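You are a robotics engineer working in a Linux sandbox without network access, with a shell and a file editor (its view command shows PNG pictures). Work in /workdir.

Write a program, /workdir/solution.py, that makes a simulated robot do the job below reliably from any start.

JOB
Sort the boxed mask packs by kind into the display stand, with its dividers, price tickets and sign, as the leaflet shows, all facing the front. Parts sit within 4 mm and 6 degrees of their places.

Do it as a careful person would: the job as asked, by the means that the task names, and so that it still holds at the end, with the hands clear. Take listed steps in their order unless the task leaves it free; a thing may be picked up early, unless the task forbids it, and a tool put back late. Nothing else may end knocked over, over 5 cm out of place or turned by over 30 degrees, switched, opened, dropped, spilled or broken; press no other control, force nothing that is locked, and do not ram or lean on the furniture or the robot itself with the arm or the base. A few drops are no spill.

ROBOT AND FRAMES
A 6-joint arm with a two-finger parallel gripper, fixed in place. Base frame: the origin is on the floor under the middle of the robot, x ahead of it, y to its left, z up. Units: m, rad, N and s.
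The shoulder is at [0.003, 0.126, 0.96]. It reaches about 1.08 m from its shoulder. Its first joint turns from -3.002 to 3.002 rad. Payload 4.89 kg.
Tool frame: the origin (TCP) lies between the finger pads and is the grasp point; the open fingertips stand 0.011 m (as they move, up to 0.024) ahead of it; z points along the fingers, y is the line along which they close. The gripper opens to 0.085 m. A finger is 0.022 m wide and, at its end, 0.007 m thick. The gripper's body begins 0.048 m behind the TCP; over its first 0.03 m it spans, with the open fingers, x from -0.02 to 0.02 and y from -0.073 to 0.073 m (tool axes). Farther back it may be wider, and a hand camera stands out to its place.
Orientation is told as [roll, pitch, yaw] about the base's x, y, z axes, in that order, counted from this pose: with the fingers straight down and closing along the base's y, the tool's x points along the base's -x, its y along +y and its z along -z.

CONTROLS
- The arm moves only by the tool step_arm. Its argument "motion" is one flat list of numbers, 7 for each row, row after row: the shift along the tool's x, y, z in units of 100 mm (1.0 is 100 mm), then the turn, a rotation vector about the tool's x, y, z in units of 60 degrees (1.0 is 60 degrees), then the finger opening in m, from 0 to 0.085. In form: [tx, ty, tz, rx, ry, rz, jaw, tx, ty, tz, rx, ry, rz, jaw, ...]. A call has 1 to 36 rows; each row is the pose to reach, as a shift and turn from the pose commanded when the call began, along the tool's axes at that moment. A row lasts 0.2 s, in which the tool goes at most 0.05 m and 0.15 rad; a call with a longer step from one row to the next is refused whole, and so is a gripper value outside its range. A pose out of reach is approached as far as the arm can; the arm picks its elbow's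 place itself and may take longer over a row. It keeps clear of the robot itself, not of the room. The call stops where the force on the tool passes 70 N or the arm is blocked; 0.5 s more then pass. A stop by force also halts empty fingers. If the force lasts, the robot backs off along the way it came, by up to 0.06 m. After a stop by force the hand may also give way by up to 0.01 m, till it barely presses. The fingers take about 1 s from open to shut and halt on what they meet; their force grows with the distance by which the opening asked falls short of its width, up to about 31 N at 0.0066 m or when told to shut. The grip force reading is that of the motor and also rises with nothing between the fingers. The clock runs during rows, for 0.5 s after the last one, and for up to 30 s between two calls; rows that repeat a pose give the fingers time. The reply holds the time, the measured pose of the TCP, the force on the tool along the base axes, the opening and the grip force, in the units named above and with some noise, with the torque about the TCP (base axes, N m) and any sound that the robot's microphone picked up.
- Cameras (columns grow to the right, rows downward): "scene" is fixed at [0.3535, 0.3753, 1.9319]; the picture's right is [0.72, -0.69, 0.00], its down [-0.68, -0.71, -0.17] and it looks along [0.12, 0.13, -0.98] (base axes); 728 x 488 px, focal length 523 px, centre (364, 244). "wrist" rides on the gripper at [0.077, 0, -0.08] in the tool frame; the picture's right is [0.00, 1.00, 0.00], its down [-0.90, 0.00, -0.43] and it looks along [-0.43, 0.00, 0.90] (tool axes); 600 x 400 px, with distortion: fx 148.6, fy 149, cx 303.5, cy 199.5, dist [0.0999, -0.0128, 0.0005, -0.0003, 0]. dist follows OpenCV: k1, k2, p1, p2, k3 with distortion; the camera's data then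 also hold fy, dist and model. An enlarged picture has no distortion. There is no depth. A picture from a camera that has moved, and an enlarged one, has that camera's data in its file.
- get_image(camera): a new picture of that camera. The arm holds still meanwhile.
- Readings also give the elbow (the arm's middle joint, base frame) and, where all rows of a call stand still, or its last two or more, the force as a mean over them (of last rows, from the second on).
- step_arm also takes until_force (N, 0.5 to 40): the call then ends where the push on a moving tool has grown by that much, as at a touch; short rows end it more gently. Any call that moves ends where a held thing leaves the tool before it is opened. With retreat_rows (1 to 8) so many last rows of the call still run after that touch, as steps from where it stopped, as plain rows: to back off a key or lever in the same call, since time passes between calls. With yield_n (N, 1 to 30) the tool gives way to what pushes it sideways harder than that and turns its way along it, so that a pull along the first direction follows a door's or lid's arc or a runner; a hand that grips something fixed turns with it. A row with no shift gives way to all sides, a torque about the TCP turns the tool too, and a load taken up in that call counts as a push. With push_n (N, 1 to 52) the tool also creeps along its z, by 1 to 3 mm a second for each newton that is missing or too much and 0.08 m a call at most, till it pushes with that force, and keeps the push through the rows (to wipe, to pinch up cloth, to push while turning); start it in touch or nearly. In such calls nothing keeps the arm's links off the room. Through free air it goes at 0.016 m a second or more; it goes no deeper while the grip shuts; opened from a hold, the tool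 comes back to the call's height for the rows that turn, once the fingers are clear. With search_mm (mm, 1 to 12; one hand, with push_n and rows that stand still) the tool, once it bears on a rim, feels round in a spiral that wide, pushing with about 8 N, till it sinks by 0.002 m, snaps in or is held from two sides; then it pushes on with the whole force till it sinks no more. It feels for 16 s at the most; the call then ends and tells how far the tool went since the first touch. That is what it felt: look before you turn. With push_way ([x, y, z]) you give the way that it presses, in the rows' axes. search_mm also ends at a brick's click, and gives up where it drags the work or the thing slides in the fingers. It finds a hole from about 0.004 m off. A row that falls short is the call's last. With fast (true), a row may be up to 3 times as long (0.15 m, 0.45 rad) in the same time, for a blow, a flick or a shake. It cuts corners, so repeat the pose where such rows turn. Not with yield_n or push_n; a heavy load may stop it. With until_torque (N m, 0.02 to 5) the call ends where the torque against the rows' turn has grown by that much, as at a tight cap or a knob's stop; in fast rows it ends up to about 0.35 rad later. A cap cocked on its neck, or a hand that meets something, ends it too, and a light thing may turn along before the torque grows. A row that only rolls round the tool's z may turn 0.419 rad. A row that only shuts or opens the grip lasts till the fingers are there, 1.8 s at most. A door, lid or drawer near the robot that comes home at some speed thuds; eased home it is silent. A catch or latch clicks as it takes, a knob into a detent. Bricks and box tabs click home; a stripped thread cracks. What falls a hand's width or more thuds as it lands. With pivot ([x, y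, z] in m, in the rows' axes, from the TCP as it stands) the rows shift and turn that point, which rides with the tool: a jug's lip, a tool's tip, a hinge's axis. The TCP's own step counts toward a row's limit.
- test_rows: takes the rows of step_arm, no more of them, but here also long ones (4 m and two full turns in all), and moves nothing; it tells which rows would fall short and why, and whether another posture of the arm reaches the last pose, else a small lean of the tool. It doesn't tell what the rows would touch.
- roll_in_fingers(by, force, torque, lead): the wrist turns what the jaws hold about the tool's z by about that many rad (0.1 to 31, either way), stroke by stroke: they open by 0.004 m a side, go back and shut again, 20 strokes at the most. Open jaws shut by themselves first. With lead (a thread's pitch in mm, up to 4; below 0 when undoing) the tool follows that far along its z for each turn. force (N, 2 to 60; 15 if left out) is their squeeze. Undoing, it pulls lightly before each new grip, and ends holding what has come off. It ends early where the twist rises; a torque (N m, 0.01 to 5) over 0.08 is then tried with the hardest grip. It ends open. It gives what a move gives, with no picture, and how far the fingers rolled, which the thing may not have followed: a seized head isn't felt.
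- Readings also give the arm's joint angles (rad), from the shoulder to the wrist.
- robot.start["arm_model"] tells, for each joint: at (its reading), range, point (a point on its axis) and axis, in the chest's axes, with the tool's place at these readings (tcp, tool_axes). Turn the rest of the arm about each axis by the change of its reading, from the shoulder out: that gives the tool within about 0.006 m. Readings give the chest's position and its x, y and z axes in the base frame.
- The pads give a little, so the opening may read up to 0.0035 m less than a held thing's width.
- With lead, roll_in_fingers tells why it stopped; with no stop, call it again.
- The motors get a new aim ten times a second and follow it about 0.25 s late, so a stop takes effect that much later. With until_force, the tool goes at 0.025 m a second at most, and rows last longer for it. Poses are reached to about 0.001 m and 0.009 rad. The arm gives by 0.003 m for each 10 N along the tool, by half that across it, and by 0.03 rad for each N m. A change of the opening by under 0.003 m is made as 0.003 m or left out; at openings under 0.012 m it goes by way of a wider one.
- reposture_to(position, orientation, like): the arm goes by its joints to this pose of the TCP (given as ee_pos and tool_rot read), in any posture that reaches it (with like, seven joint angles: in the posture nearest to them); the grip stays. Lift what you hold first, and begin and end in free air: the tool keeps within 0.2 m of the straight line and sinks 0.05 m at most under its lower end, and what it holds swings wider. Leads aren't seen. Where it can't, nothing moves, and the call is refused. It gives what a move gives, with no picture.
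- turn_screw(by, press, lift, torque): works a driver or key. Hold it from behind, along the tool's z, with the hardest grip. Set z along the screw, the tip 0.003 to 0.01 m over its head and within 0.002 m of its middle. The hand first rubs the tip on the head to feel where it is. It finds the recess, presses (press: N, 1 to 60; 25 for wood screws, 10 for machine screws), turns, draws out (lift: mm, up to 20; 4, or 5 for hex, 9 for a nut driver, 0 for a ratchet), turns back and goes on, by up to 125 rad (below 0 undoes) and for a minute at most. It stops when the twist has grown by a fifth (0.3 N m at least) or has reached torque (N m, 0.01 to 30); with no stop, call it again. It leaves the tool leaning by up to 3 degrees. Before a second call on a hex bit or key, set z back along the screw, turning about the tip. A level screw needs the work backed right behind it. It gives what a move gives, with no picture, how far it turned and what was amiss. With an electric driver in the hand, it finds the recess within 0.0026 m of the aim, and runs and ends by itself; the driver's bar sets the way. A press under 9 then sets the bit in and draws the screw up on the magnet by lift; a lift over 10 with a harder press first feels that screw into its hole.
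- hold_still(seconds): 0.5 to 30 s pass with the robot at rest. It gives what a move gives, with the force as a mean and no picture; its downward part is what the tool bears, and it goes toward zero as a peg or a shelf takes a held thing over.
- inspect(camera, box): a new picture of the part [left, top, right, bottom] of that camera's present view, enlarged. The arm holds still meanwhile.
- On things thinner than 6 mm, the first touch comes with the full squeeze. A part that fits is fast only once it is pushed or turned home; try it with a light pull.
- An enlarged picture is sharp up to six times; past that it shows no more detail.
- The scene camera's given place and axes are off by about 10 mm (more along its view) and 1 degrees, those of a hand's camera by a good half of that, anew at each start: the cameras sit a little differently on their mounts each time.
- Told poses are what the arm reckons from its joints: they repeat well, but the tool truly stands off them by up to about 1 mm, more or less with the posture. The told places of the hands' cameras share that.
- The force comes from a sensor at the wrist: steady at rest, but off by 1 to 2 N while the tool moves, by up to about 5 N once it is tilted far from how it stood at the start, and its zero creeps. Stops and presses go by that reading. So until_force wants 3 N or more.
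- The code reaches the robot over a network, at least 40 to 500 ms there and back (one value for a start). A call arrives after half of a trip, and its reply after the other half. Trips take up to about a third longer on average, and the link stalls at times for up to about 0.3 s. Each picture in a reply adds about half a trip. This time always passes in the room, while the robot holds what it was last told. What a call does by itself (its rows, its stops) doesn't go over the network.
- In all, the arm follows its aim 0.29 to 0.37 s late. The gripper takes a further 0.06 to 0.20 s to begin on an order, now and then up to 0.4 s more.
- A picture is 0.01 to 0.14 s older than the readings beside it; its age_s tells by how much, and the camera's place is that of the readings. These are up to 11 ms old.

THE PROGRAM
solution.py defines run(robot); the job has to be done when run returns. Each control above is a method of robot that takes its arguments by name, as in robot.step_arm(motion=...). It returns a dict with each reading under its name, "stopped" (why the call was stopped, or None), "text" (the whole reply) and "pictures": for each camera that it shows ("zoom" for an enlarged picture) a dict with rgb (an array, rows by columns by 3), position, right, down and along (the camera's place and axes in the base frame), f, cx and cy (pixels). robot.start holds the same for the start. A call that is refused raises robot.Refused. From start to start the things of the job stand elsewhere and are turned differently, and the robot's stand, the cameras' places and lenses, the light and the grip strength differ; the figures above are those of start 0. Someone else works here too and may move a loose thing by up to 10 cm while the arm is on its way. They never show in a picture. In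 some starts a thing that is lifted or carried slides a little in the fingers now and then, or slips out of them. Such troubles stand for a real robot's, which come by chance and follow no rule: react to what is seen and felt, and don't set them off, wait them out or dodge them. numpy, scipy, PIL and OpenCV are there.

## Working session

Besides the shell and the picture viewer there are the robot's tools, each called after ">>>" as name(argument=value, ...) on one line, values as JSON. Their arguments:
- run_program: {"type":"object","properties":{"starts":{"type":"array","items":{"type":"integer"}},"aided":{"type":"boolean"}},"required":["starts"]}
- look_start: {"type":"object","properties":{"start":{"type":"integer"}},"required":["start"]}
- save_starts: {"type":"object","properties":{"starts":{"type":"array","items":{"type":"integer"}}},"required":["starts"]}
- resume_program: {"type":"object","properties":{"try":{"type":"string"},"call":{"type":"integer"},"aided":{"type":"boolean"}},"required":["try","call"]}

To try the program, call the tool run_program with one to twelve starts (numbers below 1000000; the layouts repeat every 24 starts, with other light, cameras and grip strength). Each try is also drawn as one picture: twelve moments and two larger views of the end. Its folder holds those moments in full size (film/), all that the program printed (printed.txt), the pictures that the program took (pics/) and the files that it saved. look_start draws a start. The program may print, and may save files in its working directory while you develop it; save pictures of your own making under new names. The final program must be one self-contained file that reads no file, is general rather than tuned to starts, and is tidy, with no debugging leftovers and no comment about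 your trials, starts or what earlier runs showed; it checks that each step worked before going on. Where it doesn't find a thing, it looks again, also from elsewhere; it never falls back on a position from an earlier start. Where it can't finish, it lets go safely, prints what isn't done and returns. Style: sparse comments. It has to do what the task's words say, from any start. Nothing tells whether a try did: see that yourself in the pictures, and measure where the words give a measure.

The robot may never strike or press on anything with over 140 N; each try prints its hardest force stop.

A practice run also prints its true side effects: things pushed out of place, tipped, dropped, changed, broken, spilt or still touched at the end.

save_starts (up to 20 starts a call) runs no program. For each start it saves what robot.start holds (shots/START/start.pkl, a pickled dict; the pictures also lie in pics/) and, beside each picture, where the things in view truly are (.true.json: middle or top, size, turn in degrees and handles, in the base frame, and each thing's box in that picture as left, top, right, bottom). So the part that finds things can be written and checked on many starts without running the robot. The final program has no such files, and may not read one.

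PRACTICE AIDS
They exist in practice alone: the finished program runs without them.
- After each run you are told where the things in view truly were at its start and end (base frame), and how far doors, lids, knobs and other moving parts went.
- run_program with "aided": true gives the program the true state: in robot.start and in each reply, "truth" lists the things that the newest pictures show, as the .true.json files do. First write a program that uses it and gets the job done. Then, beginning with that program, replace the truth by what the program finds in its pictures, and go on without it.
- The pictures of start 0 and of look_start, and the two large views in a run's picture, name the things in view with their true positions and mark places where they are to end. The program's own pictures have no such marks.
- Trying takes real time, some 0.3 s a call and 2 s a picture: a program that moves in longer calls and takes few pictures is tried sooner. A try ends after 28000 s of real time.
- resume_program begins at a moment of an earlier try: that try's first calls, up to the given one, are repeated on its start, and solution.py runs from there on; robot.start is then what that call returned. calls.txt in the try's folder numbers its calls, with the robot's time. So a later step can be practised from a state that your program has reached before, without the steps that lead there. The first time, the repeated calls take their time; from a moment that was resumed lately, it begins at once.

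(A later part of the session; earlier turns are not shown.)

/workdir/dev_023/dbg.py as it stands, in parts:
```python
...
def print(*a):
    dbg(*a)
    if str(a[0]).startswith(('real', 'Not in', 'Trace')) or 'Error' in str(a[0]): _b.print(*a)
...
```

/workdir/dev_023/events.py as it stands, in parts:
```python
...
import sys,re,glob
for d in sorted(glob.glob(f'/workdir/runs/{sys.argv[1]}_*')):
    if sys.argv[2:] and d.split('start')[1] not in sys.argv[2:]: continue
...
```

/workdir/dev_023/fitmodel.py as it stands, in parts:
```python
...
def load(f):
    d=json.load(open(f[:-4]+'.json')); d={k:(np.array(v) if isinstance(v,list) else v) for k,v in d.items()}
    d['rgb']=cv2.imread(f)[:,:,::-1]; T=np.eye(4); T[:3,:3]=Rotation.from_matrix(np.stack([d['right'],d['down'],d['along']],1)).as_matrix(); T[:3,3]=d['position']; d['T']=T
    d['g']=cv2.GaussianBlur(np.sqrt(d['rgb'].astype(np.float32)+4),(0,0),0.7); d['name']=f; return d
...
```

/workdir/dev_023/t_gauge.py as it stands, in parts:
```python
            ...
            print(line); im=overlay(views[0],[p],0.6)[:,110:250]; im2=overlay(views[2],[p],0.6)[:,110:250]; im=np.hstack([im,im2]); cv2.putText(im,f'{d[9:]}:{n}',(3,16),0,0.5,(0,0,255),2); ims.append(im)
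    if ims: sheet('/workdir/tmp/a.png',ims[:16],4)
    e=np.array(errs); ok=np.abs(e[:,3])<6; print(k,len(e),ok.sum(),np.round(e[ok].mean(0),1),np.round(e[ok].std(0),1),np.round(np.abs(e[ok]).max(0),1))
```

>>> run_program(starts=[112,113,114,115,116,117,118,119,120,121,122,123])

```text
start 112: the program ran to its end; ended at 847 s after 418 calls; force stops 0; side effects: none; picture: runs/024_start112/film.png
truly, at the start (base frame, m): mask display stand middle [0.538, 0.635, 0.835], turned -32.0 degrees; lane divider middle [0.311, 0.573, 0.803], turned -135.0 degrees; lane divider middle [0.396, 0.488, 0.803], turned -135.0 degrees; lane divider middle [0.481, 0.403, 0.803], turned -135.0 degrees; black price ticket middle [0.401, 0.429, 0.769], turned -45.0 degrees; green price ticket middle [0.274, 0.556, 0.769], turned -45.0 degrees; white price ticket middle [0.465, 0.366, 0.769], turned -45.0 degrees; pink price ticket middle [0.337, 0.493, 0.769], turned -45.0 degrees; mask sign middle [0.423, 0.515, 0.791], turned -45.0 degrees; boxed kids mask pack middle [0.163, 0.727, 0.811], turned -46.0 degrees; boxed cloth mask pack middle [0.194, 0.758, 0.811], turned -46.0 degrees; boxed pale mask pack middle [0.224, 0.788, 0.811], turned -46.0 degrees; boxed cloth mask pack middle [0.255, 0.818, 0.811], turned 134.0 degrees; boxed kids mask pack middle [0.286, 0.848, 0.811], turned -46.0 degrees; boxed cloth mask pack middle [0.317, 0.878, 0.811], turned -46.0 degrees; boxed pink mask pack middle [0.665, 0.274, 0.811], turned -32.0 degrees
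truly, at the end (base frame, m): mask display stand middle [0.538, 0.635, 0.835], turned -32.0 degrees; lane divider middle [0.453, 0.692, 0.804], turned -32.0 degrees; lane divider middle [0.54, 0.638, 0.804], turned -32.0 degrees; lane divider middle [0.627, 0.584, 0.804], turned -32.0 degrees; black price ticket middle [0.365, 0.649, 0.772], turned -32.0 degrees; green price ticket middle [0.452, 0.594, 0.772], turned -32.0 degrees; white price ticket middle [0.538, 0.54, 0.772], turned -32.0 degrees; pink price ticket middle [0.624, 0.485, 0.772], turned -32.0 degrees; mask sign middle [0.582, 0.705, 0.947], turned -32.0 degrees; boxed kids mask pack middle [0.515, 0.698, 0.859], turned -32.0 degrees; boxed cloth mask pack middle [0.429, 0.752, 0.859], turned -32.0 degrees; boxed pale mask pack middle [0.602, 0.642, 0.859], turned -32.0 degrees; boxed cloth mask pack middle [0.389, 0.688, 0.815], turned -32.0 degrees; boxed kids mask pack middle [0.475, 0.633, 0.815], turned -32.0 degrees; boxed cloth mask pack middle [0.41, 0.72, 0.837], turned -32.0 degrees; boxed pink mask pack middle [0.689, 0.588, 0.859], turned -32.0 degrees
a sign slipped out of the fingers
a sign slipped out of the fingers

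start 113: the program ran to its end; ended at 831 s after 408 calls; force stops 0; side effects: none; picture: runs/024_start113/film.png
truly, at the start (base frame, m): mask display stand middle [0.441, 0.755, 0.835], turned -50.0 degrees; lane divider middle [0.198, 0.674, 0.803], turned -134.0 degrees; lane divider middle [0.284, 0.59, 0.803], turned -134.0 degrees; lane divider middle [0.371, 0.507, 0.803], turned -134.0 degrees; black price ticket middle [0.29, 0.532, 0.769], turned -44.0 degrees; green price ticket middle [0.161, 0.657, 0.769], turned -44.0 degrees; white price ticket middle [0.355, 0.469, 0.769], turned -44.0 degrees; pink price ticket middle [0.225, 0.594, 0.769], turned -44.0 degrees; mask sign middle [0.311, 0.618, 0.791], turned -44.0 degrees; boxed kids mask pack middle [0.076, 0.818, 0.811], turned -38.0 degrees; boxed cloth mask pack middle [0.103, 0.852, 0.811], turned -38.0 degrees; boxed pale mask pack middle [0.129, 0.885, 0.811], turned -38.0 degrees; boxed cloth mask pack middle [0.156, 0.919, 0.811], turned 142.0 degrees; boxed kids mask pack middle [0.183, 0.953, 0.811], turned -38.0 degrees; boxed cloth mask pack middle [0.209, 0.986, 0.811], turned -38.0 degrees; boxed pink mask pack middle [0.5, 0.406, 0.811], turned -56.0 degrees
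truly, at the end (base frame, m): mask display stand middle [0.441, 0.755, 0.835], turned -50.0 degrees; lane divider middle [0.378, 0.836, 0.804], turned -50.0 degrees; lane divider middle [0.444, 0.757, 0.804], turned -50.0 degrees; lane divider middle [0.51, 0.68, 0.804], turned -50.0 degrees; black price ticket middle [0.28, 0.82, 0.772], turned -50.0 degrees; green price ticket middle [0.347, 0.741, 0.772], turned -50.0 degrees; white price ticket middle [0.413, 0.664, 0.772], turned -50.0 degrees; pink price ticket middle [0.478, 0.587, 0.772], turned -49.0 degrees; mask sign middle [0.504, 0.808, 0.947], turned -49.0 degrees; boxed kids mask pack middle [0.41, 0.796, 0.837], turned -49.0 degrees; boxed cloth mask pack middle [0.373, 0.899, 0.859], turned -49.0 degrees; boxed pale mask pack middle [0.476, 0.719, 0.837], turned -50.0 degrees; boxed cloth mask pack middle [0.314, 0.849, 0.815], turned -49.0 degrees; boxed kids mask pack middle [0.379, 0.773, 0.815], turned -49.0 degrees; boxed cloth mask pack middle [0.345, 0.874, 0.837], turned -49.0 degrees; boxed pink mask pack middle [0.571, 0.665, 0.859], turned -49.0 degrees
a pack slipped out of the fingers

start 114: the program ran to its end; ended at 1043 s after 415 calls; force stops 0; side effects: none; picture: runs/024_start114/film.png
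truly, at the start (base frame, m): mask display stand middle [0.505, 0.664, 0.835], turned -46.0 degrees; lane divider middle [0.271, 0.607, 0.803], turned -130.0 degrees; lane divider middle [0.362, 0.53, 0.803], turned -130.0 degrees; lane divider middle [0.454, 0.452, 0.803], turned -130.0 degrees; black price ticket middle [0.372, 0.472, 0.769], turned -40.0 degrees; green price ticket middle [0.235, 0.588, 0.769], turned -40.0 degrees; white price ticket middle [0.441, 0.413, 0.769], turned -40.0 degrees; pink price ticket middle [0.304, 0.53, 0.769], turned -40.0 degrees; mask sign middle [0.387, 0.559, 0.791], turned -40.0 degrees; boxed kids mask pack middle [0.114, 0.77, 0.811], turned -43.0 degrees; boxed cloth mask pack middle [0.143, 0.802, 0.811], turned -43.0 degrees; boxed pale mask pack middle [0.172, 0.834, 0.811], turned -43.0 degrees; boxed cloth mask pack middle [0.201, 0.865, 0.811], turned 137.0 degrees; boxed kids mask pack middle [0.23, 0.897, 0.811], turned -43.0 degrees; boxed cloth mask pack middle [0.26, 0.929, 0.811], turned -43.0 degrees; boxed pink mask pack middle [0.595, 0.327, 0.811], turned -47.0 degrees
truly, at the end (base frame, m): mask display stand middle [0.505, 0.664, 0.835], turned -46.0 degrees; lane divider middle [0.436, 0.739, 0.804], turned -46.0 degrees; lane divider middle [0.507, 0.666, 0.804], turned -46.0 degrees; lane divider middle [0.579, 0.593, 0.804], turned -46.0 degrees; black price ticket middle [0.34, 0.718, 0.772], turned -46.0 degrees; green price ticket middle [0.411, 0.645, 0.772], turned -46.0 degrees; white price ticket middle [0.483, 0.571, 0.772], turned -46.0 degrees; pink price ticket middle [0.554, 0.499, 0.772], turned -46.0 degrees; mask sign middle [0.564, 0.721, 0.947], turned -46.0 degrees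; boxed kids mask pack middle [0.472, 0.703, 0.837], turned -46.0 degrees; boxed cloth mask pack middle [0.427, 0.802, 0.859], turned -47.0 degrees; boxed pale mask pack middle [0.544, 0.629, 0.837], turned -47.0 degrees; boxed cloth mask pack middle [0.374, 0.749, 0.815], turned -47.0 degrees; boxed kids mask pack middle [0.444, 0.677, 0.815], turned -46.0 degrees; boxed cloth mask pack middle [0.4, 0.776, 0.837], turned -46.0 degrees; boxed pink mask pack middle [0.642, 0.583, 0.859], turned -46.0 degrees
the arm was stopped on its way

start 115: the program ran to its end; ended at 973 s after 390 calls; force stops 0; side effects: none; picture: runs/024_start115/film.png
truly, at the start (base frame, m): mask display stand middle [0.5, 0.654, 0.835], turned -53.0 degrees; lane divider middle [0.279, 0.6, 0.803], turned -134.0 degrees; lane divider middle [0.365, 0.517, 0.803], turned -134.0 degrees; lane divider middle [0.452, 0.433, 0.803], turned -134.0 degrees; black price ticket middle [0.371, 0.458, 0.769], turned -44.0 degrees; green price ticket middle [0.241, 0.583, 0.769], turned -44.0 degrees; white price ticket middle [0.436, 0.396, 0.769], turned -44.0 degrees; pink price ticket middle [0.306, 0.52, 0.769], turned -44.0 degrees; mask sign middle [0.391, 0.544, 0.791], turned -44.0 degrees; boxed kids mask pack middle [0.152, 0.75, 0.811], turned -42.0 degrees; boxed cloth mask pack middle [0.181, 0.782, 0.811], turned -42.0 degrees; boxed pale mask pack middle [0.21, 0.814, 0.811], turned -42.0 degrees; boxed cloth mask pack middle [0.239, 0.845, 0.811], turned 138.0 degrees; boxed kids mask pack middle [0.268, 0.877, 0.811], turned -42.0 degrees; boxed cloth mask pack middle [0.297, 0.909, 0.811], turned -42.0 degrees; boxed pink mask pack middle [0.583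, 0.304, 0.811], turned -51.0 degrees
truly, at the end (base frame, m): mask display stand middle [0.5, 0.654, 0.835], turned -53.0 degrees; lane divider middle [0.441, 0.737, 0.804], turned -53.0 degrees; lane divider middle [0.502, 0.655, 0.804], turned -53.0 degrees; lane divider middle [0.563, 0.573, 0.804], turned -54.0 degrees; black price ticket middle [0.344, 0.729, 0.772], turned -54.0 degrees; green price ticket middle [0.405, 0.646, 0.772], turned -53.0 degrees; white price ticket middle [0.465, 0.565, 0.772], turned -54.0 degrees; pink price ticket middle [0.526, 0.482, 0.772], turned -54.0 degrees; mask sign middle [0.566, 0.703, 0.947], turned -53.0 degrees; boxed kids mask pack middle [0.472, 0.696, 0.837], turned -54.0 degrees; boxed cloth mask pack middle [0.441, 0.801, 0.859], turned -53.0 degrees; boxed pale mask pack middle [0.534, 0.613, 0.837], turned -53.0 degrees; boxed cloth mask pack middle [0.38, 0.756, 0.815], turned -53.0 degrees; boxed kids mask pack middle [0.441, 0.673, 0.815], turned -54.0 degrees; boxed cloth mask pack middle [0.412, 0.779, 0.837], turned -53.0 degrees; boxed pink mask pack middle [0.624, 0.555, 0.859], turned -54.0 degrees

start 116: the program ran to its end; ended at 1465 s after 708 calls; force stops 0; side effects: md cloth1 on the floor; picture: runs/024_start116/film.png
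truly, at the start (base frame, m): mask display stand middle [0.509, 0.684, 0.835], turned -46.0 degrees; lane divider middle [0.311, 0.643, 0.803], turned -135.0 degrees; lane divider middle [0.396, 0.559, 0.803], turned -135.0 degrees; lane divider middle [0.481, 0.474, 0.803], turned -135.0 degrees; black price ticket middle [0.401, 0.5, 0.769], turned -45.0 degrees; green price ticket middle [0.274, 0.627, 0.769], turned -45.0 degrees; white price ticket middle [0.465, 0.436, 0.769], turned -45.0 degrees; pink price ticket middle [0.337, 0.564, 0.769], turned -45.0 degrees; mask sign middle [0.423, 0.585, 0.791], turned -45.0 degrees; boxed kids mask pack middle [0.144, 0.821, 0.811], turned -50.0 degrees; boxed cloth mask pack middle [0.177, 0.849, 0.811], turned -50.0 degrees; boxed pale mask pack middle [0.209, 0.877, 0.811], turned -50.0 degrees; boxed cloth mask pack middle [0.242, 0.905, 0.811], turned 130.0 degrees; boxed kids mask pack middle [0.275, 0.933, 0.811], turned -50.0 degrees; boxed cloth mask pack middle [0.307, 0.961, 0.811], turned -50.0 degrees; boxed pink mask pack middle [0.649, 0.317, 0.811], turned -39.0 degrees
truly, at the end (base frame, m): mask display stand middle [0.509, 0.684, 0.835], turned -46.0 degrees; lane divider middle [0.439, 0.759, 0.804], turned -46.0 degrees; lane divider middle [0.51, 0.686, 0.804], turned -46.0 degrees; lane divider middle [0.583, 0.615, 0.804], turned -46.0 degrees; black price ticket middle [0.343, 0.738, 0.772], turned -45.0 degrees; green price ticket middle [0.415, 0.664, 0.772], turned -46.0 degrees; white price ticket middle [0.464, 0.436, 0.769], turned -45.0 degrees; pink price ticket middle [0.337, 0.564, 0.769], turned -45.0 degrees; mask sign middle [0.567, 0.743, 0.947], turned -45.0 degrees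; boxed kids mask pack middle [0.475, 0.722, 0.837], turned -45.0 degrees; boxed cloth mask pack middle [0.431, 0.823, 0.859], turned -46.0 degrees; boxed pale mask pack middle [0.547, 0.65, 0.837], turned -45.0 degrees; boxed cloth mask pack middle [0.015, 0.537, 0.067], turned -135.0 degrees; boxed kids mask pack middle [0.446, 0.697, 0.815], turned -45.0 degrees; boxed cloth mask pack middle [0.403, 0.795, 0.837], turned -46.0 degrees; boxed pale mask pack middle [0.551, 0.5, 0.79], turned -23.0 degrees
a pack slipped out of the fingers
a pack is not to be seen
a pack is not to be seen
a pack is not to be seen
a pack is not to be seen
a pack is not to be seen
a pack is not to be seen
a pack slipped out of the fingers
there is no way to take hold of a pack
there is no way to take hold of a pack
a pack won't go in
a pack won't go in
a pack won't go in
a pack won't go in
a pack is not to be seen
there is no way to take hold of a pack
there is no way to take hold of a ticket
there is no way to take hold of a ticket
there is no way to take hold of a ticket
there is no way to take hold of a ticket
Not in its place: pack cloth
Not in its place: pack pale
Not in its place: pack pink
Not in its place: ticket pink
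Not in its place: ticket pale

start 117: the program ran to its end; ended at 770 s after 390 calls; force stops 0; side effects: none; picture: runs/024_start117/film.png
truly, at the start (base frame, m): mask display stand middle [0.456, 0.685, 0.835], turned -38.0 degrees; lane divider middle [0.225, 0.616, 0.803], turned -142.0 degrees; lane divider middle [0.299, 0.522, 0.803], turned -142.0 degrees; lane divider middle [0.373, 0.427, 0.803], turned -142.0 degrees; black price ticket middle [0.297, 0.463, 0.769], turned -52.0 degrees; green price ticket middle [0.186, 0.605, 0.769], turned -52.0 degrees; white price ticket middle [0.352, 0.392, 0.769], turned -52.0 degrees; pink price ticket middle [0.241, 0.534, 0.769], turned -52.0 degrees; mask sign middle [0.329, 0.545, 0.791], turned -52.0 degrees; boxed kids mask pack middle [0.074, 0.754, 0.811], turned -34.0 degrees; boxed cloth mask pack middle [0.099, 0.79, 0.811], turned -34.0 degrees; boxed pale mask pack middle [0.123, 0.825, 0.811], turned -34.0 degrees; boxed cloth mask pack middle [0.147, 0.861, 0.811], turned 146.0 degrees; boxed kids mask pack middle [0.171, 0.897, 0.811], turned -34.0 degrees; boxed cloth mask pack middle [0.195, 0.932, 0.811], turned -34.0 degrees; boxed pink mask pack middle [0.546, 0.291, 0.811], turned -32.0 degrees
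truly, at the end (base frame, m): mask display stand middle [0.456, 0.685, 0.835], turned -38.0 degrees; lane divider middle [0.377, 0.75, 0.804], turned -38.0 degrees; lane divider middle [0.457, 0.687, 0.804], turned -38.0 degrees; lane divider middle [0.538, 0.625, 0.804], turned -38.0 degrees; black price ticket middle [0.285, 0.715, 0.772], turned -38.0 degrees; green price ticket middle [0.366, 0.652, 0.772], turned -38.0 degrees; white price ticket middle [0.446, 0.589, 0.772], turned -38.0 degrees; pink price ticket middle [0.526, 0.526, 0.772], turned -38.0 degrees; mask sign middle [0.505, 0.749, 0.947], turned -38.0 degrees; boxed kids mask pack middle [0.418, 0.719, 0.837], turned -38.0 degrees; boxed cloth mask pack middle [0.361, 0.812, 0.859], turned -38.0 degrees; boxed pale mask pack middle [0.498, 0.656, 0.837], turned -38.0 degrees; boxed cloth mask pack middle [0.313, 0.752, 0.815], turned -38.0 degrees; boxed kids mask pack middle [0.394, 0.69, 0.815], turned -38.0 degrees; boxed cloth mask pack middle [0.338, 0.782, 0.837], turned -38.0 degrees; boxed pink mask pack middle [0.602, 0.622, 0.859], turned -37.0 degrees

start 118: the program ran to its end; ended at 896 s after 410 calls; force stops 0; side effects: none; picture: runs/024_start118/film.png
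truly, at the start (base frame, m): mask display stand middle [0.583, 0.662, 0.835], turned -46.0 degrees; lane divider middle [0.346, 0.606, 0.803], turned -131.0 degrees; lane divider middle [0.436, 0.527, 0.803], turned -131.0 degrees; lane divider middle [0.527, 0.448, 0.803], turned -131.0 degrees; black price ticket middle [0.445, 0.469, 0.769], turned -41.0 degrees; green price ticket middle [0.31, 0.587, 0.769], turned -41.0 degrees; white price ticket middle [0.513, 0.41, 0.769], turned -41.0 degrees; pink price ticket middle [0.378, 0.528, 0.769], turned -41.0 degrees; mask sign middle [0.461, 0.556, 0.791], turned -41.0 degrees; boxed kids mask pack middle [0.211, 0.737, 0.811], turned -43.0 degrees; boxed cloth mask pack middle [0.24, 0.769, 0.811], turned -43.0 degrees; boxed pale mask pack middle [0.27, 0.8, 0.811], turned -43.0 degrees; boxed cloth mask pack middle [0.3, 0.831, 0.811], turned 137.0 degrees; boxed kids mask pack middle [0.329, 0.862, 0.811], turned -43.0 degrees; boxed cloth mask pack middle [0.359, 0.893, 0.811], turned -43.0 degrees; boxed pink mask pack middle [0.645, 0.328, 0.811], turned -50.0 degrees
truly, at the end (base frame, m): mask display stand middle [0.583, 0.662, 0.835], turned -46.0 degrees; lane divider middle [0.515, 0.737, 0.804], turned -46.0 degrees; lane divider middle [0.656, 0.591, 0.804], turned -46.0 degrees; lane divider middle [0.585, 0.665, 0.804], turned -46.0 degrees; black price ticket middle [0.42, 0.716, 0.772], turned -46.0 degrees; green price ticket middle [0.489, 0.643, 0.772], turned -46.0 degrees; white price ticket middle [0.56, 0.569, 0.772], turned -46.0 degrees; pink price ticket middle [0.631, 0.495, 0.772], turned -46.0 degrees; mask sign middle [0.642, 0.718, 0.947], turned -46.0 degrees; boxed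 kids mask pack middle [0.578, 0.726, 0.859], turned -46.0 degrees; boxed cloth mask pack middle [0.506, 0.8, 0.859], turned -46.0 degrees; boxed pale mask pack middle [0.648, 0.655, 0.859], turned -46.0 degrees; boxed cloth mask pack middle [0.453, 0.748, 0.815], turned -46.0 degrees; boxed kids mask pack middle [0.523, 0.674, 0.815], turned -46.0 degrees; boxed cloth mask pack middle [0.48, 0.773, 0.837], turned -46.0 degrees; boxed pink mask pack middle [0.72, 0.581, 0.859], turned -46.0 degrees

start 119: the program ran to its end; ended at 755 s after 388 calls; force stops 0; side effects: none; picture: runs/024_start119/film.png
truly, at the start (base frame, m): mask display stand middle [0.442, 0.546, 0.835], turned -44.0 degrees; lane divider middle [0.24, 0.502, 0.803], turned -135.0 degrees; lane divider middle [0.325, 0.417, 0.803], turned -135.0 degrees; lane divider middle [0.41, 0.332, 0.803], turned -135.0 degrees; black price ticket middle [0.33, 0.359, 0.769], turned -45.0 degrees; green price ticket middle [0.203, 0.486, 0.769], turned -45.0 degrees; white price ticket middle [0.394, 0.295, 0.769], turned -45.0 degrees; pink price ticket middle [0.267, 0.422, 0.769], turned -45.0 degrees; mask sign middle [0.352, 0.444, 0.791], turned -45.0 degrees; boxed kids mask pack middle [0.087, 0.684, 0.811], turned -60.0 degrees; boxed cloth mask pack middle [0.124, 0.706, 0.811], turned -60.0 degrees; boxed pale mask pack middle [0.161, 0.727, 0.811], turned -60.0 degrees; boxed cloth mask pack middle [0.198, 0.749, 0.811], turned 120.0 degrees; boxed kids mask pack middle [0.236, 0.77, 0.811], turned -60.0 degrees; boxed cloth mask pack middle [0.273, 0.792, 0.811], turned -60.0 degrees; boxed pink mask pack middle [0.542, 0.209, 0.811], turned -41.0 degrees
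truly, at the end (base frame, m): mask display stand middle [0.442, 0.546, 0.835], turned -44.0 degrees; lane divider middle [0.37, 0.619, 0.804], turned -44.0 degrees; lane divider middle [0.444, 0.548, 0.804], turned -44.0 degrees; lane divider middle [0.517, 0.478, 0.804], turned -44.0 degrees; black price ticket middle [0.276, 0.594, 0.772], turned -44.0 degrees; green price ticket middle [0.35, 0.523, 0.772], turned -44.0 degrees; white price ticket middle [0.423, 0.452, 0.772], turned -44.0 degrees; pink price ticket middle [0.496, 0.381, 0.772], turned -44.0 degrees; mask sign middle [0.499, 0.605, 0.947], turned -44.0 degrees; boxed kids mask pack middle [0.408, 0.583, 0.837], turned -44.0 degrees; boxed cloth mask pack middle [0.361, 0.682, 0.859], turned -44.0 degrees; boxed pale mask pack middle [0.481, 0.513, 0.837], turned -44.0 degrees; boxed cloth mask pack middle [0.308, 0.627, 0.815], turned -44.0 degrees; boxed kids mask pack middle [0.38, 0.555, 0.815], turned -44.0 degrees; boxed cloth mask pack middle [0.334, 0.655, 0.837], turned -44.0 degrees; boxed pink mask pack middle [0.58, 0.469, 0.859], turned -44.0 degrees

start 120: the program ran to its end; ended at 981 s after 406 calls; force stops 0; side effects: none; picture: runs/024_start120/film.png
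truly, at the start (base frame, m): mask display stand middle [0.536, 0.712, 0.835], turned -44.0 degrees; lane divider middle [0.324, 0.654, 0.803], turned -134.0 degrees; lane divider middle [0.41, 0.57, 0.803], turned -134.0 degrees; lane divider middle [0.496, 0.486, 0.803], turned -134.0 degrees; black price ticket middle [0.415, 0.512, 0.769], turned -44.0 degrees; green price ticket middle [0.287, 0.638, 0.769], turned -44.0 degrees; white price ticket middle [0.48, 0.449, 0.769], turned -44.0 degrees; pink price ticket middle [0.351, 0.575, 0.769], turned -44.0 degrees; mask sign middle [0.437, 0.598, 0.791], turned -44.0 degrees; boxed kids mask pack middle [0.142, 0.817, 0.811], turned -53.0 degrees; boxed cloth mask pack middle [0.177, 0.842, 0.811], turned -53.0 degrees; boxed pale mask pack middle [0.211, 0.868, 0.811], turned -53.0 degrees; boxed cloth mask pack middle [0.246, 0.894, 0.811], turned 127.0 degrees; boxed kids mask pack middle [0.28, 0.919, 0.811], turned -53.0 degrees; boxed cloth mask pack middle [0.315, 0.945, 0.811], turned -53.0 degrees; boxed pink mask pack middle [0.629, 0.35, 0.811], turned -51.0 degrees
truly, at the end (base frame, m): mask display stand middle [0.536, 0.712, 0.835], turned -44.0 degrees; lane divider middle [0.465, 0.785, 0.804], turned -44.0 degrees; lane divider middle [0.538, 0.714, 0.804], turned -44.0 degrees; lane divider middle [0.612, 0.643, 0.804], turned -44.0 degrees; black price ticket middle [0.369, 0.76, 0.772], turned -44.0 degrees; green price ticket middle [0.442, 0.688, 0.772], turned -44.0 degrees; white price ticket middle [0.517, 0.618, 0.772], turned -44.0 degrees; pink price ticket middle [0.59, 0.547, 0.772], turned -44.0 degrees; mask sign middle [0.593, 0.77, 0.947], turned -44.0 degrees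; boxed kids mask pack middle [0.501, 0.749, 0.837], turned -45.0 degrees; boxed cloth mask pack middle [0.453, 0.848, 0.859], turned -44.0 degrees; boxed pale mask pack middle [0.575, 0.678, 0.837], turned -45.0 degrees; boxed cloth mask pack middle [0.401, 0.794, 0.815], turned -45.0 degrees; boxed kids mask pack middle [0.474, 0.722, 0.815], turned -44.0 degrees; boxed cloth mask pack middle [0.427, 0.821, 0.837], turned -44.0 degrees; boxed pale mask pack middle [0.549, 0.65, 0.815], turned -44.0 degrees
a pack is not where it was

start 121: the program ran to its end; ended at 771 s after 388 calls; force stops 0; side effects: none; picture: runs/024_start121/film.png
truly, at the start (base frame, m): mask display stand middle [0.521, 0.551, 0.835], turned -45.0 degrees; lane divider middle [0.301, 0.493, 0.803], turned -132.0 degrees; lane divider middle [0.39, 0.413, 0.803], turned -132.0 degrees; lane divider middle [0.48, 0.333, 0.803], turned -132.0 degrees; black price ticket middle [0.399, 0.354, 0.769], turned -42.0 degrees; green price ticket middle [0.264, 0.474, 0.769], turned -42.0 degrees; white price ticket middle [0.466, 0.295, 0.769], turned -42.0 degrees; pink price ticket middle [0.331, 0.414, 0.769], turned -42.0 degrees; mask sign middle [0.416, 0.441, 0.791], turned -42.0 degrees; boxed kids mask pack middle [0.189, 0.623, 0.811], turned -31.0 degrees; boxed cloth mask pack middle [0.211, 0.66, 0.811], turned -31.0 degrees; boxed pale mask pack middle [0.233, 0.696, 0.811], turned -31.0 degrees; boxed cloth mask pack middle [0.255, 0.733, 0.811], turned 149.0 degrees; boxed kids mask pack middle [0.278, 0.77, 0.811], turned -31.0 degrees; boxed cloth mask pack middle [0.3, 0.807, 0.811], turned -31.0 degrees; boxed pink mask pack middle [0.647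, 0.189, 0.811], turned -47.0 degrees
truly, at the end (base frame, m): mask display stand middle [0.521, 0.551, 0.835], turned -45.0 degrees; lane divider middle [0.523, 0.553, 0.804], turned -45.0 degrees; lane divider middle [0.595, 0.481, 0.804], turned -45.0 degrees; lane divider middle [0.451, 0.625, 0.804], turned -45.0 degrees; black price ticket middle [0.355, 0.601, 0.772], turned -44.0 degrees; green price ticket middle [0.428, 0.529, 0.772], turned -45.0 degrees; white price ticket middle [0.501, 0.458, 0.772], turned -45.0 degrees; pink price ticket middle [0.573, 0.386, 0.772], turned -45.0 degrees; mask sign middle [0.579, 0.609, 0.947], turned -45.0 degrees; boxed kids mask pack middle [0.514, 0.615, 0.859], turned -45.0 degrees; boxed cloth mask pack middle [0.44, 0.687, 0.859], turned -45.0 degrees; boxed pale mask pack middle [0.587, 0.544, 0.859], turned -45.0 degrees; boxed cloth mask pack middle [0.388, 0.632, 0.815], turned -45.0 degrees; boxed kids mask pack middle [0.461, 0.561, 0.815], turned -45.0 degrees; boxed cloth mask pack middle [0.414, 0.66, 0.837], turned -45.0 degrees; boxed pink mask pack middle [0.66, 0.473, 0.859], turned -45.0 degrees

start 122: the program ran to its end; ended at 777 s after 392 calls; force stops 0; side effects: none; picture: runs/024_start122/film.png
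truly, at the start (base frame, m): mask display stand middle [0.382, 0.68, 0.835], turned -42.0 degrees; lane divider middle [0.168, 0.637, 0.803], turned -138.0 degrees; lane divider middle [0.248, 0.547, 0.803], turned -138.0 degrees; lane divider middle [0.328, 0.458, 0.803], turned -138.0 degrees; black price ticket middle [0.25, 0.489, 0.769], turned -48.0 degrees; green price ticket middle [0.129, 0.622, 0.769], turned -48.0 degrees; white price ticket middle [0.31, 0.422, 0.769], turned -48.0 degrees; pink price ticket middle [0.19, 0.556, 0.769], turned -48.0 degrees; mask sign middle [0.276, 0.573, 0.791], turned -48.0 degrees; boxed kids mask pack middle [0.058, 0.776, 0.811], turned -36.0 degrees; boxed cloth mask pack middle [0.083, 0.811, 0.811], turned -36.0 degrees; boxed pale mask pack middle [0.108, 0.846, 0.811], turned -36.0 degrees; boxed cloth mask pack middle [0.133, 0.881, 0.811], turned 144.0 degrees; boxed kids mask pack middle [0.158, 0.916, 0.811], turned -36.0 degrees; boxed cloth mask pack middle [0.184, 0.951, 0.811], turned -36.0 degrees; boxed pink mask pack middle [0.492, 0.363, 0.811], turned -44.0 degrees
truly, at the end (base frame, m): mask display stand middle [0.382, 0.68, 0.835], turned -42.0 degrees; lane divider middle [0.307, 0.75, 0.804], turned -42.0 degrees; lane divider middle [0.384, 0.682, 0.804], turned -42.0 degrees; lane divider middle [0.46, 0.615, 0.804], turned -42.0 degrees; black price ticket middle [0.213, 0.722, 0.772], turned -42.0 degrees; green price ticket middle [0.289, 0.654, 0.772], turned -42.0 degrees; white price ticket middle [0.366, 0.586, 0.772], turned -42.0 degrees; pink price ticket middle [0.442, 0.518, 0.772], turned -42.0 degrees; mask sign middle [0.437, 0.742, 0.947], turned -42.0 degrees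; boxed kids mask pack middle [0.347, 0.716, 0.837], turned -42.0 degrees; boxed cloth mask pack middle [0.295, 0.813, 0.859], turned -42.0 degrees; boxed pale mask pack middle [0.422, 0.648, 0.837], turned -42.0 degrees; boxed cloth mask pack middle [0.244, 0.757, 0.815], turned -42.0 degrees; boxed kids mask pack middle [0.32, 0.688, 0.815], turned -42.0 degrees; boxed cloth mask pack middle [0.269, 0.784, 0.837], turned -42.0 degrees; boxed pink mask pack middle [0.523, 0.609, 0.859], turned -42.0 degrees

start 123: the program ran to its end; ended at 855 s after 390 calls; force stops 0; side effects: none; picture: runs/024_start123/film.png
truly, at the start (base frame, m): mask display stand middle [0.528, 0.602, 0.835], turned -42.0 degrees; lane divider middle [0.297, 0.562, 0.803], turned -135.0 degrees; lane divider middle [0.381, 0.476, 0.803], turned -135.0 degrees; lane divider middle [0.466, 0.391, 0.803], turned -135.0 degrees; black price ticket middle [0.386, 0.418, 0.769], turned -45.0 degrees; green price ticket middle [0.259, 0.546, 0.769], turned -45.0 degrees; white price ticket middle [0.449, 0.354, 0.769], turned -45.0 degrees; pink price ticket middle [0.323, 0.482, 0.769], turned -45.0 degrees; mask sign middle [0.408, 0.503, 0.791], turned -45.0 degrees; boxed kids mask pack middle [0.195, 0.713, 0.811], turned -38.0 degrees; boxed cloth mask pack middle [0.222, 0.747, 0.811], turned -38.0 degrees; boxed pale mask pack middle [0.249, 0.78, 0.811], turned -38.0 degrees; boxed cloth mask pack middle [0.276, 0.814, 0.811], turned 142.0 degrees; boxed kids mask pack middle [0.302, 0.848, 0.811], turned -38.0 degrees; boxed cloth mask pack middle [0.329, 0.881, 0.811], turned -38.0 degrees; boxed pink mask pack middle [0.62, 0.29, 0.811], turned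 -51.0 degrees
truly, at the end (base frame, m): mask display stand middle [0.528, 0.602, 0.835], turned -42.0 degrees; lane divider middle [0.454, 0.671, 0.804], turned -42.0 degrees; lane divider middle [0.529, 0.605, 0.804], turned -41.0 degrees; lane divider middle [0.606, 0.537, 0.804], turned -42.0 degrees; black price ticket middle [0.36, 0.643, 0.772], turned -42.0 degrees; green price ticket middle [0.436, 0.576, 0.772], turned -42.0 degrees; white price ticket middle [0.512, 0.508, 0.772], turned -42.0 degrees; pink price ticket middle [0.588, 0.439, 0.772], turned -42.0 degrees; mask sign middle [0.582, 0.664, 0.947], turned -42.0 degrees; boxed kids mask pack middle [0.518, 0.668, 0.859], turned -42.0 degrees; boxed cloth mask pack middle [0.442, 0.735, 0.859], turned -42.0 degrees; boxed pale mask pack middle [0.593, 0.599, 0.859], turned -42.0 degrees; boxed cloth mask pack middle [0.388, 0.678, 0.815], turned -42.0 degrees; boxed kids mask pack middle [0.467, 0.61, 0.815], turned -42.0 degrees; boxed cloth mask pack middle [0.416, 0.707, 0.837], turned -42.0 degrees; boxed pink mask pack middle [0.67, 0.531, 0.859], turned -41.0 degrees
```

```bash
cd /workdir; cp solution.py dev/clean_024.py; cat dev/pics.py; ls runs/024_start116/film; sed -n 1,8p runs/024_start116/calls.txt; python -c "
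import cv2;print(cv2.imread('runs/024_start116/film.png').shape)"
```

```text
# pics.py RUN_startN out cols scale calls... : the pictures of these calls (clean runs)
import sys,glob,cv2,numpy as np
d=f'/workdir/runs/{sys.argv[1]}'; calls=[int(l.split()[0]) for l in open(d+'/calls.txt') if 'inspect' in l]
f=sorted(glob.glob(d+'/pics/*_zoom.png'),key=lambda p:int(p.split('/')[-1].split('_')[0])); M=dict(zip(calls,f))
ims=[]
for c in sys.argv[5:]:
    im=cv2.resize(cv2.imread(M[int(c)]),None,fx=float(sys.argv[4]),fy=float(sys.argv[4]),interpolation=cv2.INTER_AREA); cv2.putText(im,c,(3,16),0,0.6,(0,0,255),2); ims.append(im)
cols=int(sys.argv[3])
while len(ims)%cols: ims.append(ims[0]*0)
cv2.imwrite(sys.argv[2],np.vstack([np.hstack(ims[i:i+cols]) for i in range(0,len(ims),cols)]))
00_0s.png
01_41s.png
02_82s.png
03_154s.png
04_223s.png
05_324s.png
06_468s.png
07_673s.png
08_876s.png
09_1079s.png
10_1263s.png
11_1465s.png
1 5.7 s step_arm
2 5.8 s get_image
3 15.7 s step_arm
4 15.8 s inspect
5 18.4 s step_arm
6 18.6 s inspect
7 25.2 s step_arm
8 25.3 s inspect
(1000, 1280, 3)
```

View /workdir/runs/024_start116/film.png

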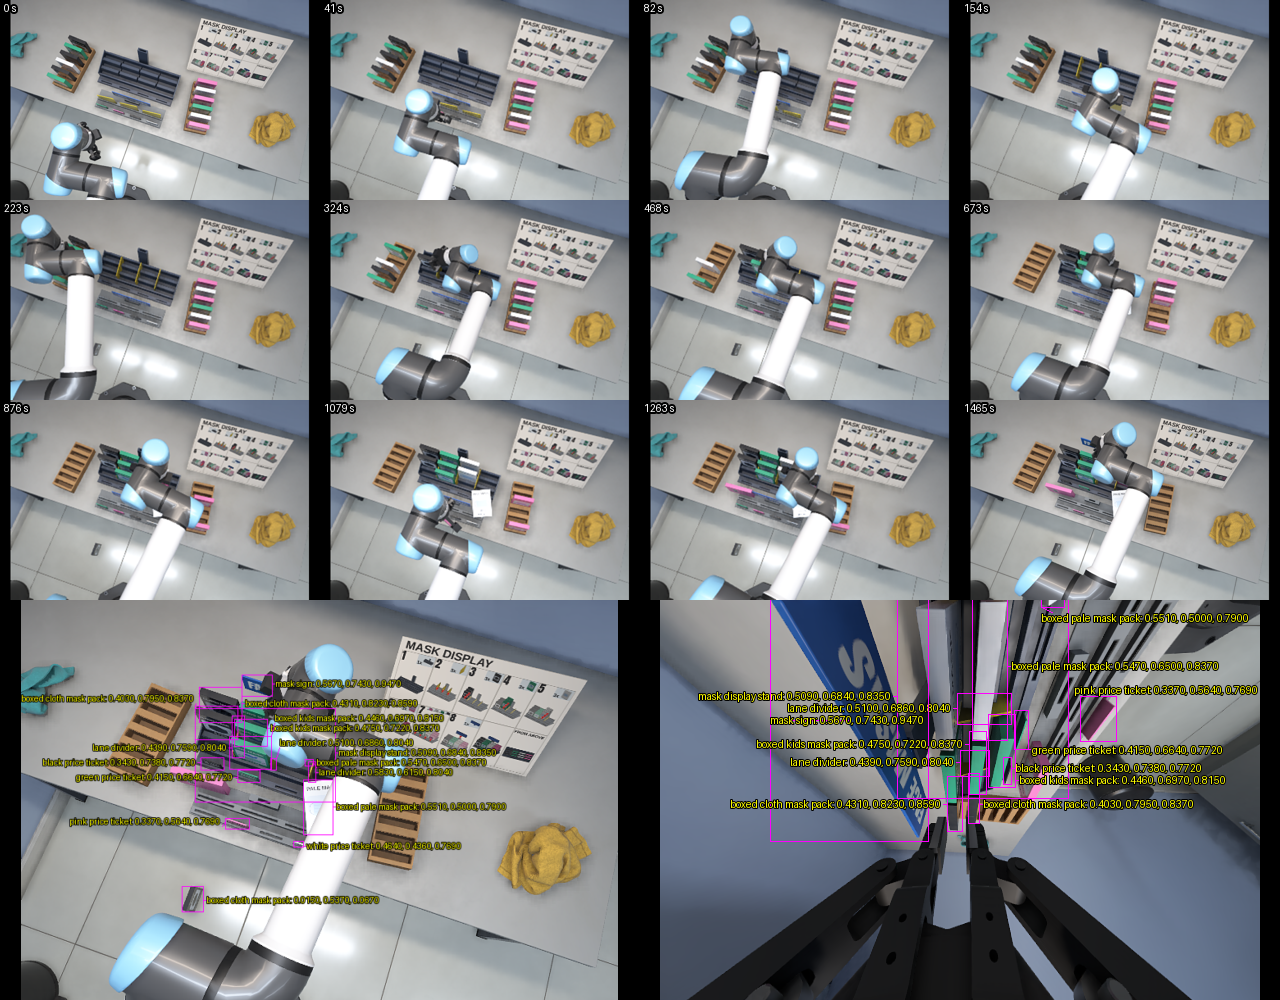

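```bash
cd /workdir; sed -n 55,85p runs/024_start116/calls.txt | tr '\n' ';'; echo; cat dev/outs.py; python dev/outs.py 015 017 018 021 022 023 2>&1 | cut -c1-200 | head -40
```

```text
55 126.5 s step_arm;56 130.7 s step_arm;57 135.6 s step_arm;58 137.1 s step_arm;59 139.6 s step_arm;60 139.7 s inspect;61 141.1 s step_arm;62 145.9 s step_arm;63 146.0 s inspect;64 149.9 s step_arm;65 151.4 s step_arm;66 154.1 s step_arm;67 158.2 s step_arm;68 158.4 s inspect;69 159.9 s step_arm;70 160.1 s inspect;71 161.5 s step_arm;72 161.6 s inspect;73 161.8 s inspect;74 164.0 s step_arm;75 167.9 s step_arm;76 170.7 s step_arm;77 173.8 s step_arm;78 174.0 s inspect;79 175.4 s step_arm;80 175.5 s inspect;81 176.9 s step_arm;82 177.0 s inspect;83 177.3 s inspect;84 179.4 s step_arm;85 183.3 s step_arm;
# outs.py RUNS: real slip-outs
import sys,glob; sys.path.insert(0,'/workdir/dev')
from ov import *
tot={}
for run in sys.argv[1:]:
  for d in sorted(glob.glob(f'/workdir/runs/{run}_*')):
    if not os.path.exists(d+'/log.pkl'): continue
    prev=None; t0=None; z0=None
    for r in records(d):
        if r[0]!='call' or r[2]!='step_arm': continue
        o=r[4]; held=o['gripper_force']>6 and o['gripper_width']>0.002
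        if prev and 'left the tool' in (o['stopped'] or '') and t0:
            w=prev['gripper_width']; want='pack' if abs(w-.0175)<.002 else 'ticket' if w>.04 else 'divider' if w<.0034 else 'sign'
            print(d[14:],r[1],want,f"t {o['time_s']:.0f} +{o['time_s']-t0:.1f}s lift {1000*(o['ee_pos'][2]-p0[2]):.0f} aside {1000*norm(np.subtract(o['ee_pos'],p0)[:2]):.0f}",'thud' if 'thud' in o['text'] else '')
        if held and t0 is None: t0,p0=o['time_s'],o['ee_pos']
        if not held: t0=None
        prev=o
015_start3 233 ticket t 546 +7.4s lift 66 aside 226 
015_start3 244 ticket t 568 +7.6s lift 43 aside 178 
015_start3 264 ticket t 610 +2.6s lift 203 aside 0 thud
015_start3 272 sign t 625 +2.3s lift 199 aside 0 thud
015_start8 137 pack t 360 +1.6s lift 104 aside 1 
015_start8 255 ticket t 641 +2.6s lift 203 aside 1 thud
015_start9 123 pack t 305 +2.4s lift 202 aside 1 
017_start1 249 ticket t 704 +9.7s lift 136 aside 243 thud
017_start10 27 divider t 78 +2.0s lift 121 aside 0 
017_start13 262 sign t 640 +1.5s lift 111 aside 0 
017_start3 39 divider t 99 +1.4s lift 102 aside 1 
021_start32 46 divider t 106 +1.5s lift 101 aside 0 
021_start32 380 ticket t 816 +34.6s lift 204 aside 162 thud
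021_start32 415 ticket t 888 +43.6s lift 201 aside 164 
021_start45 375 ticket t 812 +9.6s lift 39 aside 220 
022_start37 430 ticket t 1044 +13.5s lift 179 aside 239 thud
022_start46 66 divider t 145 +1.4s lift 106 aside 1 
022_start46 92 divider t 202 +24.6s lift 203 aside 163 thud
022_start46 389 ticket t 794 +1.8s lift 121 aside 1 
022_start48 725 pack t 1162 +833.5s lift 104 aside 361 
022_start48 1106 ticket t 2229 +12.5s lift 204 aside 231 thud
022_start48 1139 ticket t 2329 +6.3s lift 208 aside 260 thud
022_start48 1156 sign t 2397 +5.1s lift 65 aside 5 
022_start48 1161 pack t 2406 +2.2s lift 67 aside 1 
022_start48 1164 pack t 2412 +1.8s lift 62 aside 2 
022_start48 1167 pack t 2418 +1.7s lift 69 aside 2 
022_start48 1173 pack t 2431 +1.8s lift 69 aside 2 
023_start51 27 divider t 70 +1.8s lift 126 aside 0 
023_start70 381 sign t 874 +1.9s lift 114 aside 1 
```

```bash
cd /workdir; cat > dev/ends.py <<'EOF'
# ends.py RUN: last film frame of each start, cropped
import sys,glob,cv2,numpy as np
ims=[]
for d in sorted(glob.glob(f'/workdir/runs/{sys.argv[1]}_*')):
    im=cv2.imread(sorted(glob.glob(d+'/film/11_*'))[0]); print(im.shape,end=' ')
    h,w=im.shape[:2]; im=cv2.resize(im[:int(h*.62),int(w*.08):int(w*.78)],(510,302),interpolation=cv2.INTER_CUBIC); cv2.putText(im,d.split('start')[1],(3,16),0,0.6,(0,0,255),2); ims.append(im)
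while len(ims)%3: ims.append(ims[0]*0)
cv2.imwrite('/workdir/tmp/a.png',np.vstack([np.hstack(ims[i:i+3]) for i in range(0,len(ims),3)]))
EOF
python dev/ends.py 024
```

```text
(400, 640, 3) (400, 640, 3) (400, 640, 3) (400, 640, 3) (400, 640, 3) (400, 640, 3) (400, 640, 3) (400, 640, 3) (400, 640, 3) (400, 640, 3) (400, 640, 3) (400, 640, 3) 
```

View /workdir/tmp/a.png

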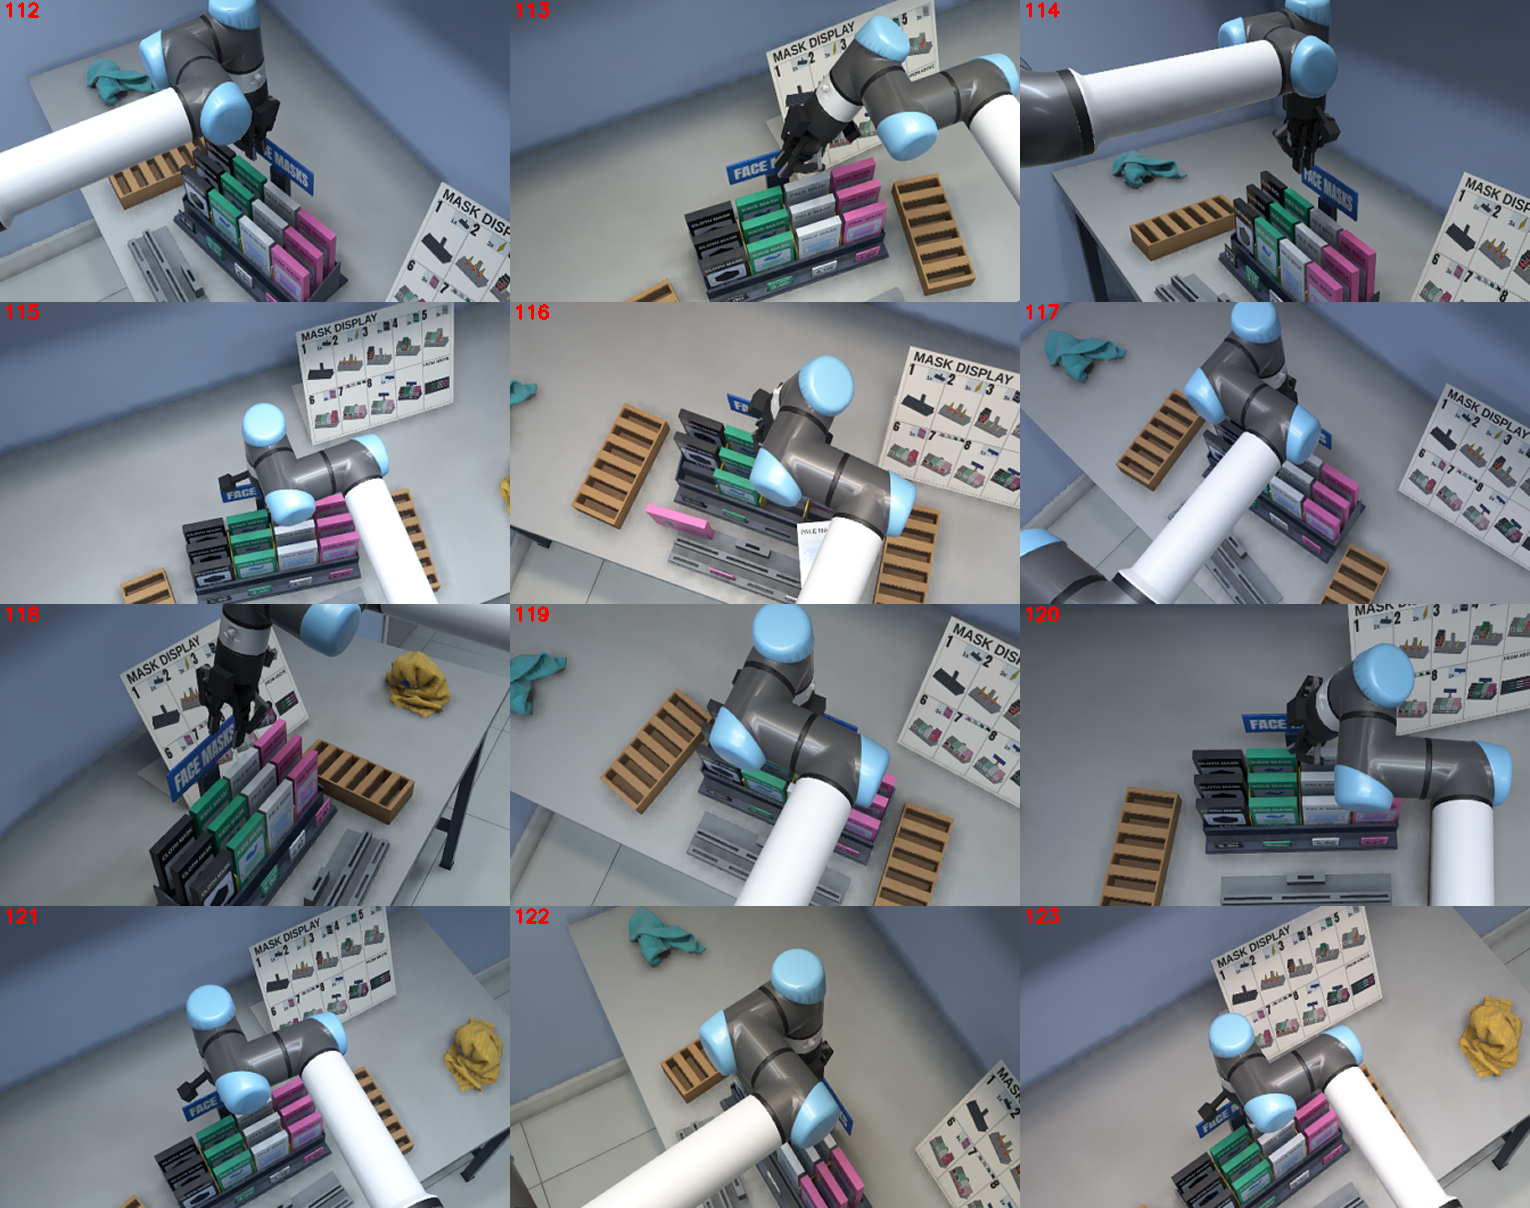

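```bash
cd /workdir; sed -n 86,125p runs/024_start116/calls.txt | tr '\n' ';'; echo; python - <<'EOF'
import glob,json
d='/workdir/runs/024_start116'
calls=[l.split() for l in open(d+'/calls.txt') if 'inspect' in l]
f=sorted(glob.glob(d+'/pics/*_zoom.json'),key=lambda p:int(p.split('/')[-1].split('_')[0]))
import numpy as np
c,s=np.cos(np.radians(-46)),np.sin(np.radians(-46))
for k,p in zip(calls,f):
    if 86<=int(k[0])<=112 or 0:
        j=json.load(open(p)); j=j.get('camera',j); x,y,z=np.array(j['position'])-(0.509,0.684,0.74)
        print(k[0],k[1],round(1000*(x*c+y*s)),round(1000*(-x*s+y*c)),round(1000*z),round(j['f']))
EOF
```

```text
86 188.2 s step_arm;87 189.5 s step_arm;88 192.1 s step_arm;89 192.2 s inspect;90 193.3 s step_arm;91 197.8 s step_arm;92 197.9 s inspect;93 201.3 s step_arm;94 203.4 s step_arm;95 206.3 s step_arm;96 210.9 s step_arm;97 215.9 s step_arm;98 216.0 s inspect;99 222.6 s step_arm;100 224.4 s step_arm;101 224.5 s inspect;102 228.7 s step_arm;103 228.8 s inspect;104 241.5 s step_arm;105 241.7 s inspect;106 248.4 s step_arm;107 250.2 s step_arm;108 250.3 s inspect;109 254.7 s step_arm;110 254.8 s inspect;111 267.6 s step_arm;112 267.7 s inspect;113 274.7 s step_arm;114 276.4 s step_arm;115 276.6 s inspect;116 280.9 s step_arm;117 281.1 s inspect;118 290.4 s step_arm;119 296.5 s step_arm;120 296.7 s inspect;121 302.1 s step_arm;122 304.2 s step_arm;123 307.2 s step_arm;124 309.5 s step_arm;125 309.6 s inspect;
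89 192.2 162 -76 315 342
92 197.9 -255 -42 246 246
98 216.0 -106 -120 380 285
101 224.5 -321 -123 381 284
103 228.8 -213 -240 380 296
105 241.7 -70 -120 420 255
108 250.3 -358 -121 419 256
110 254.8 -213 -281 421 269
112 267.7 2 -121 500 226
```

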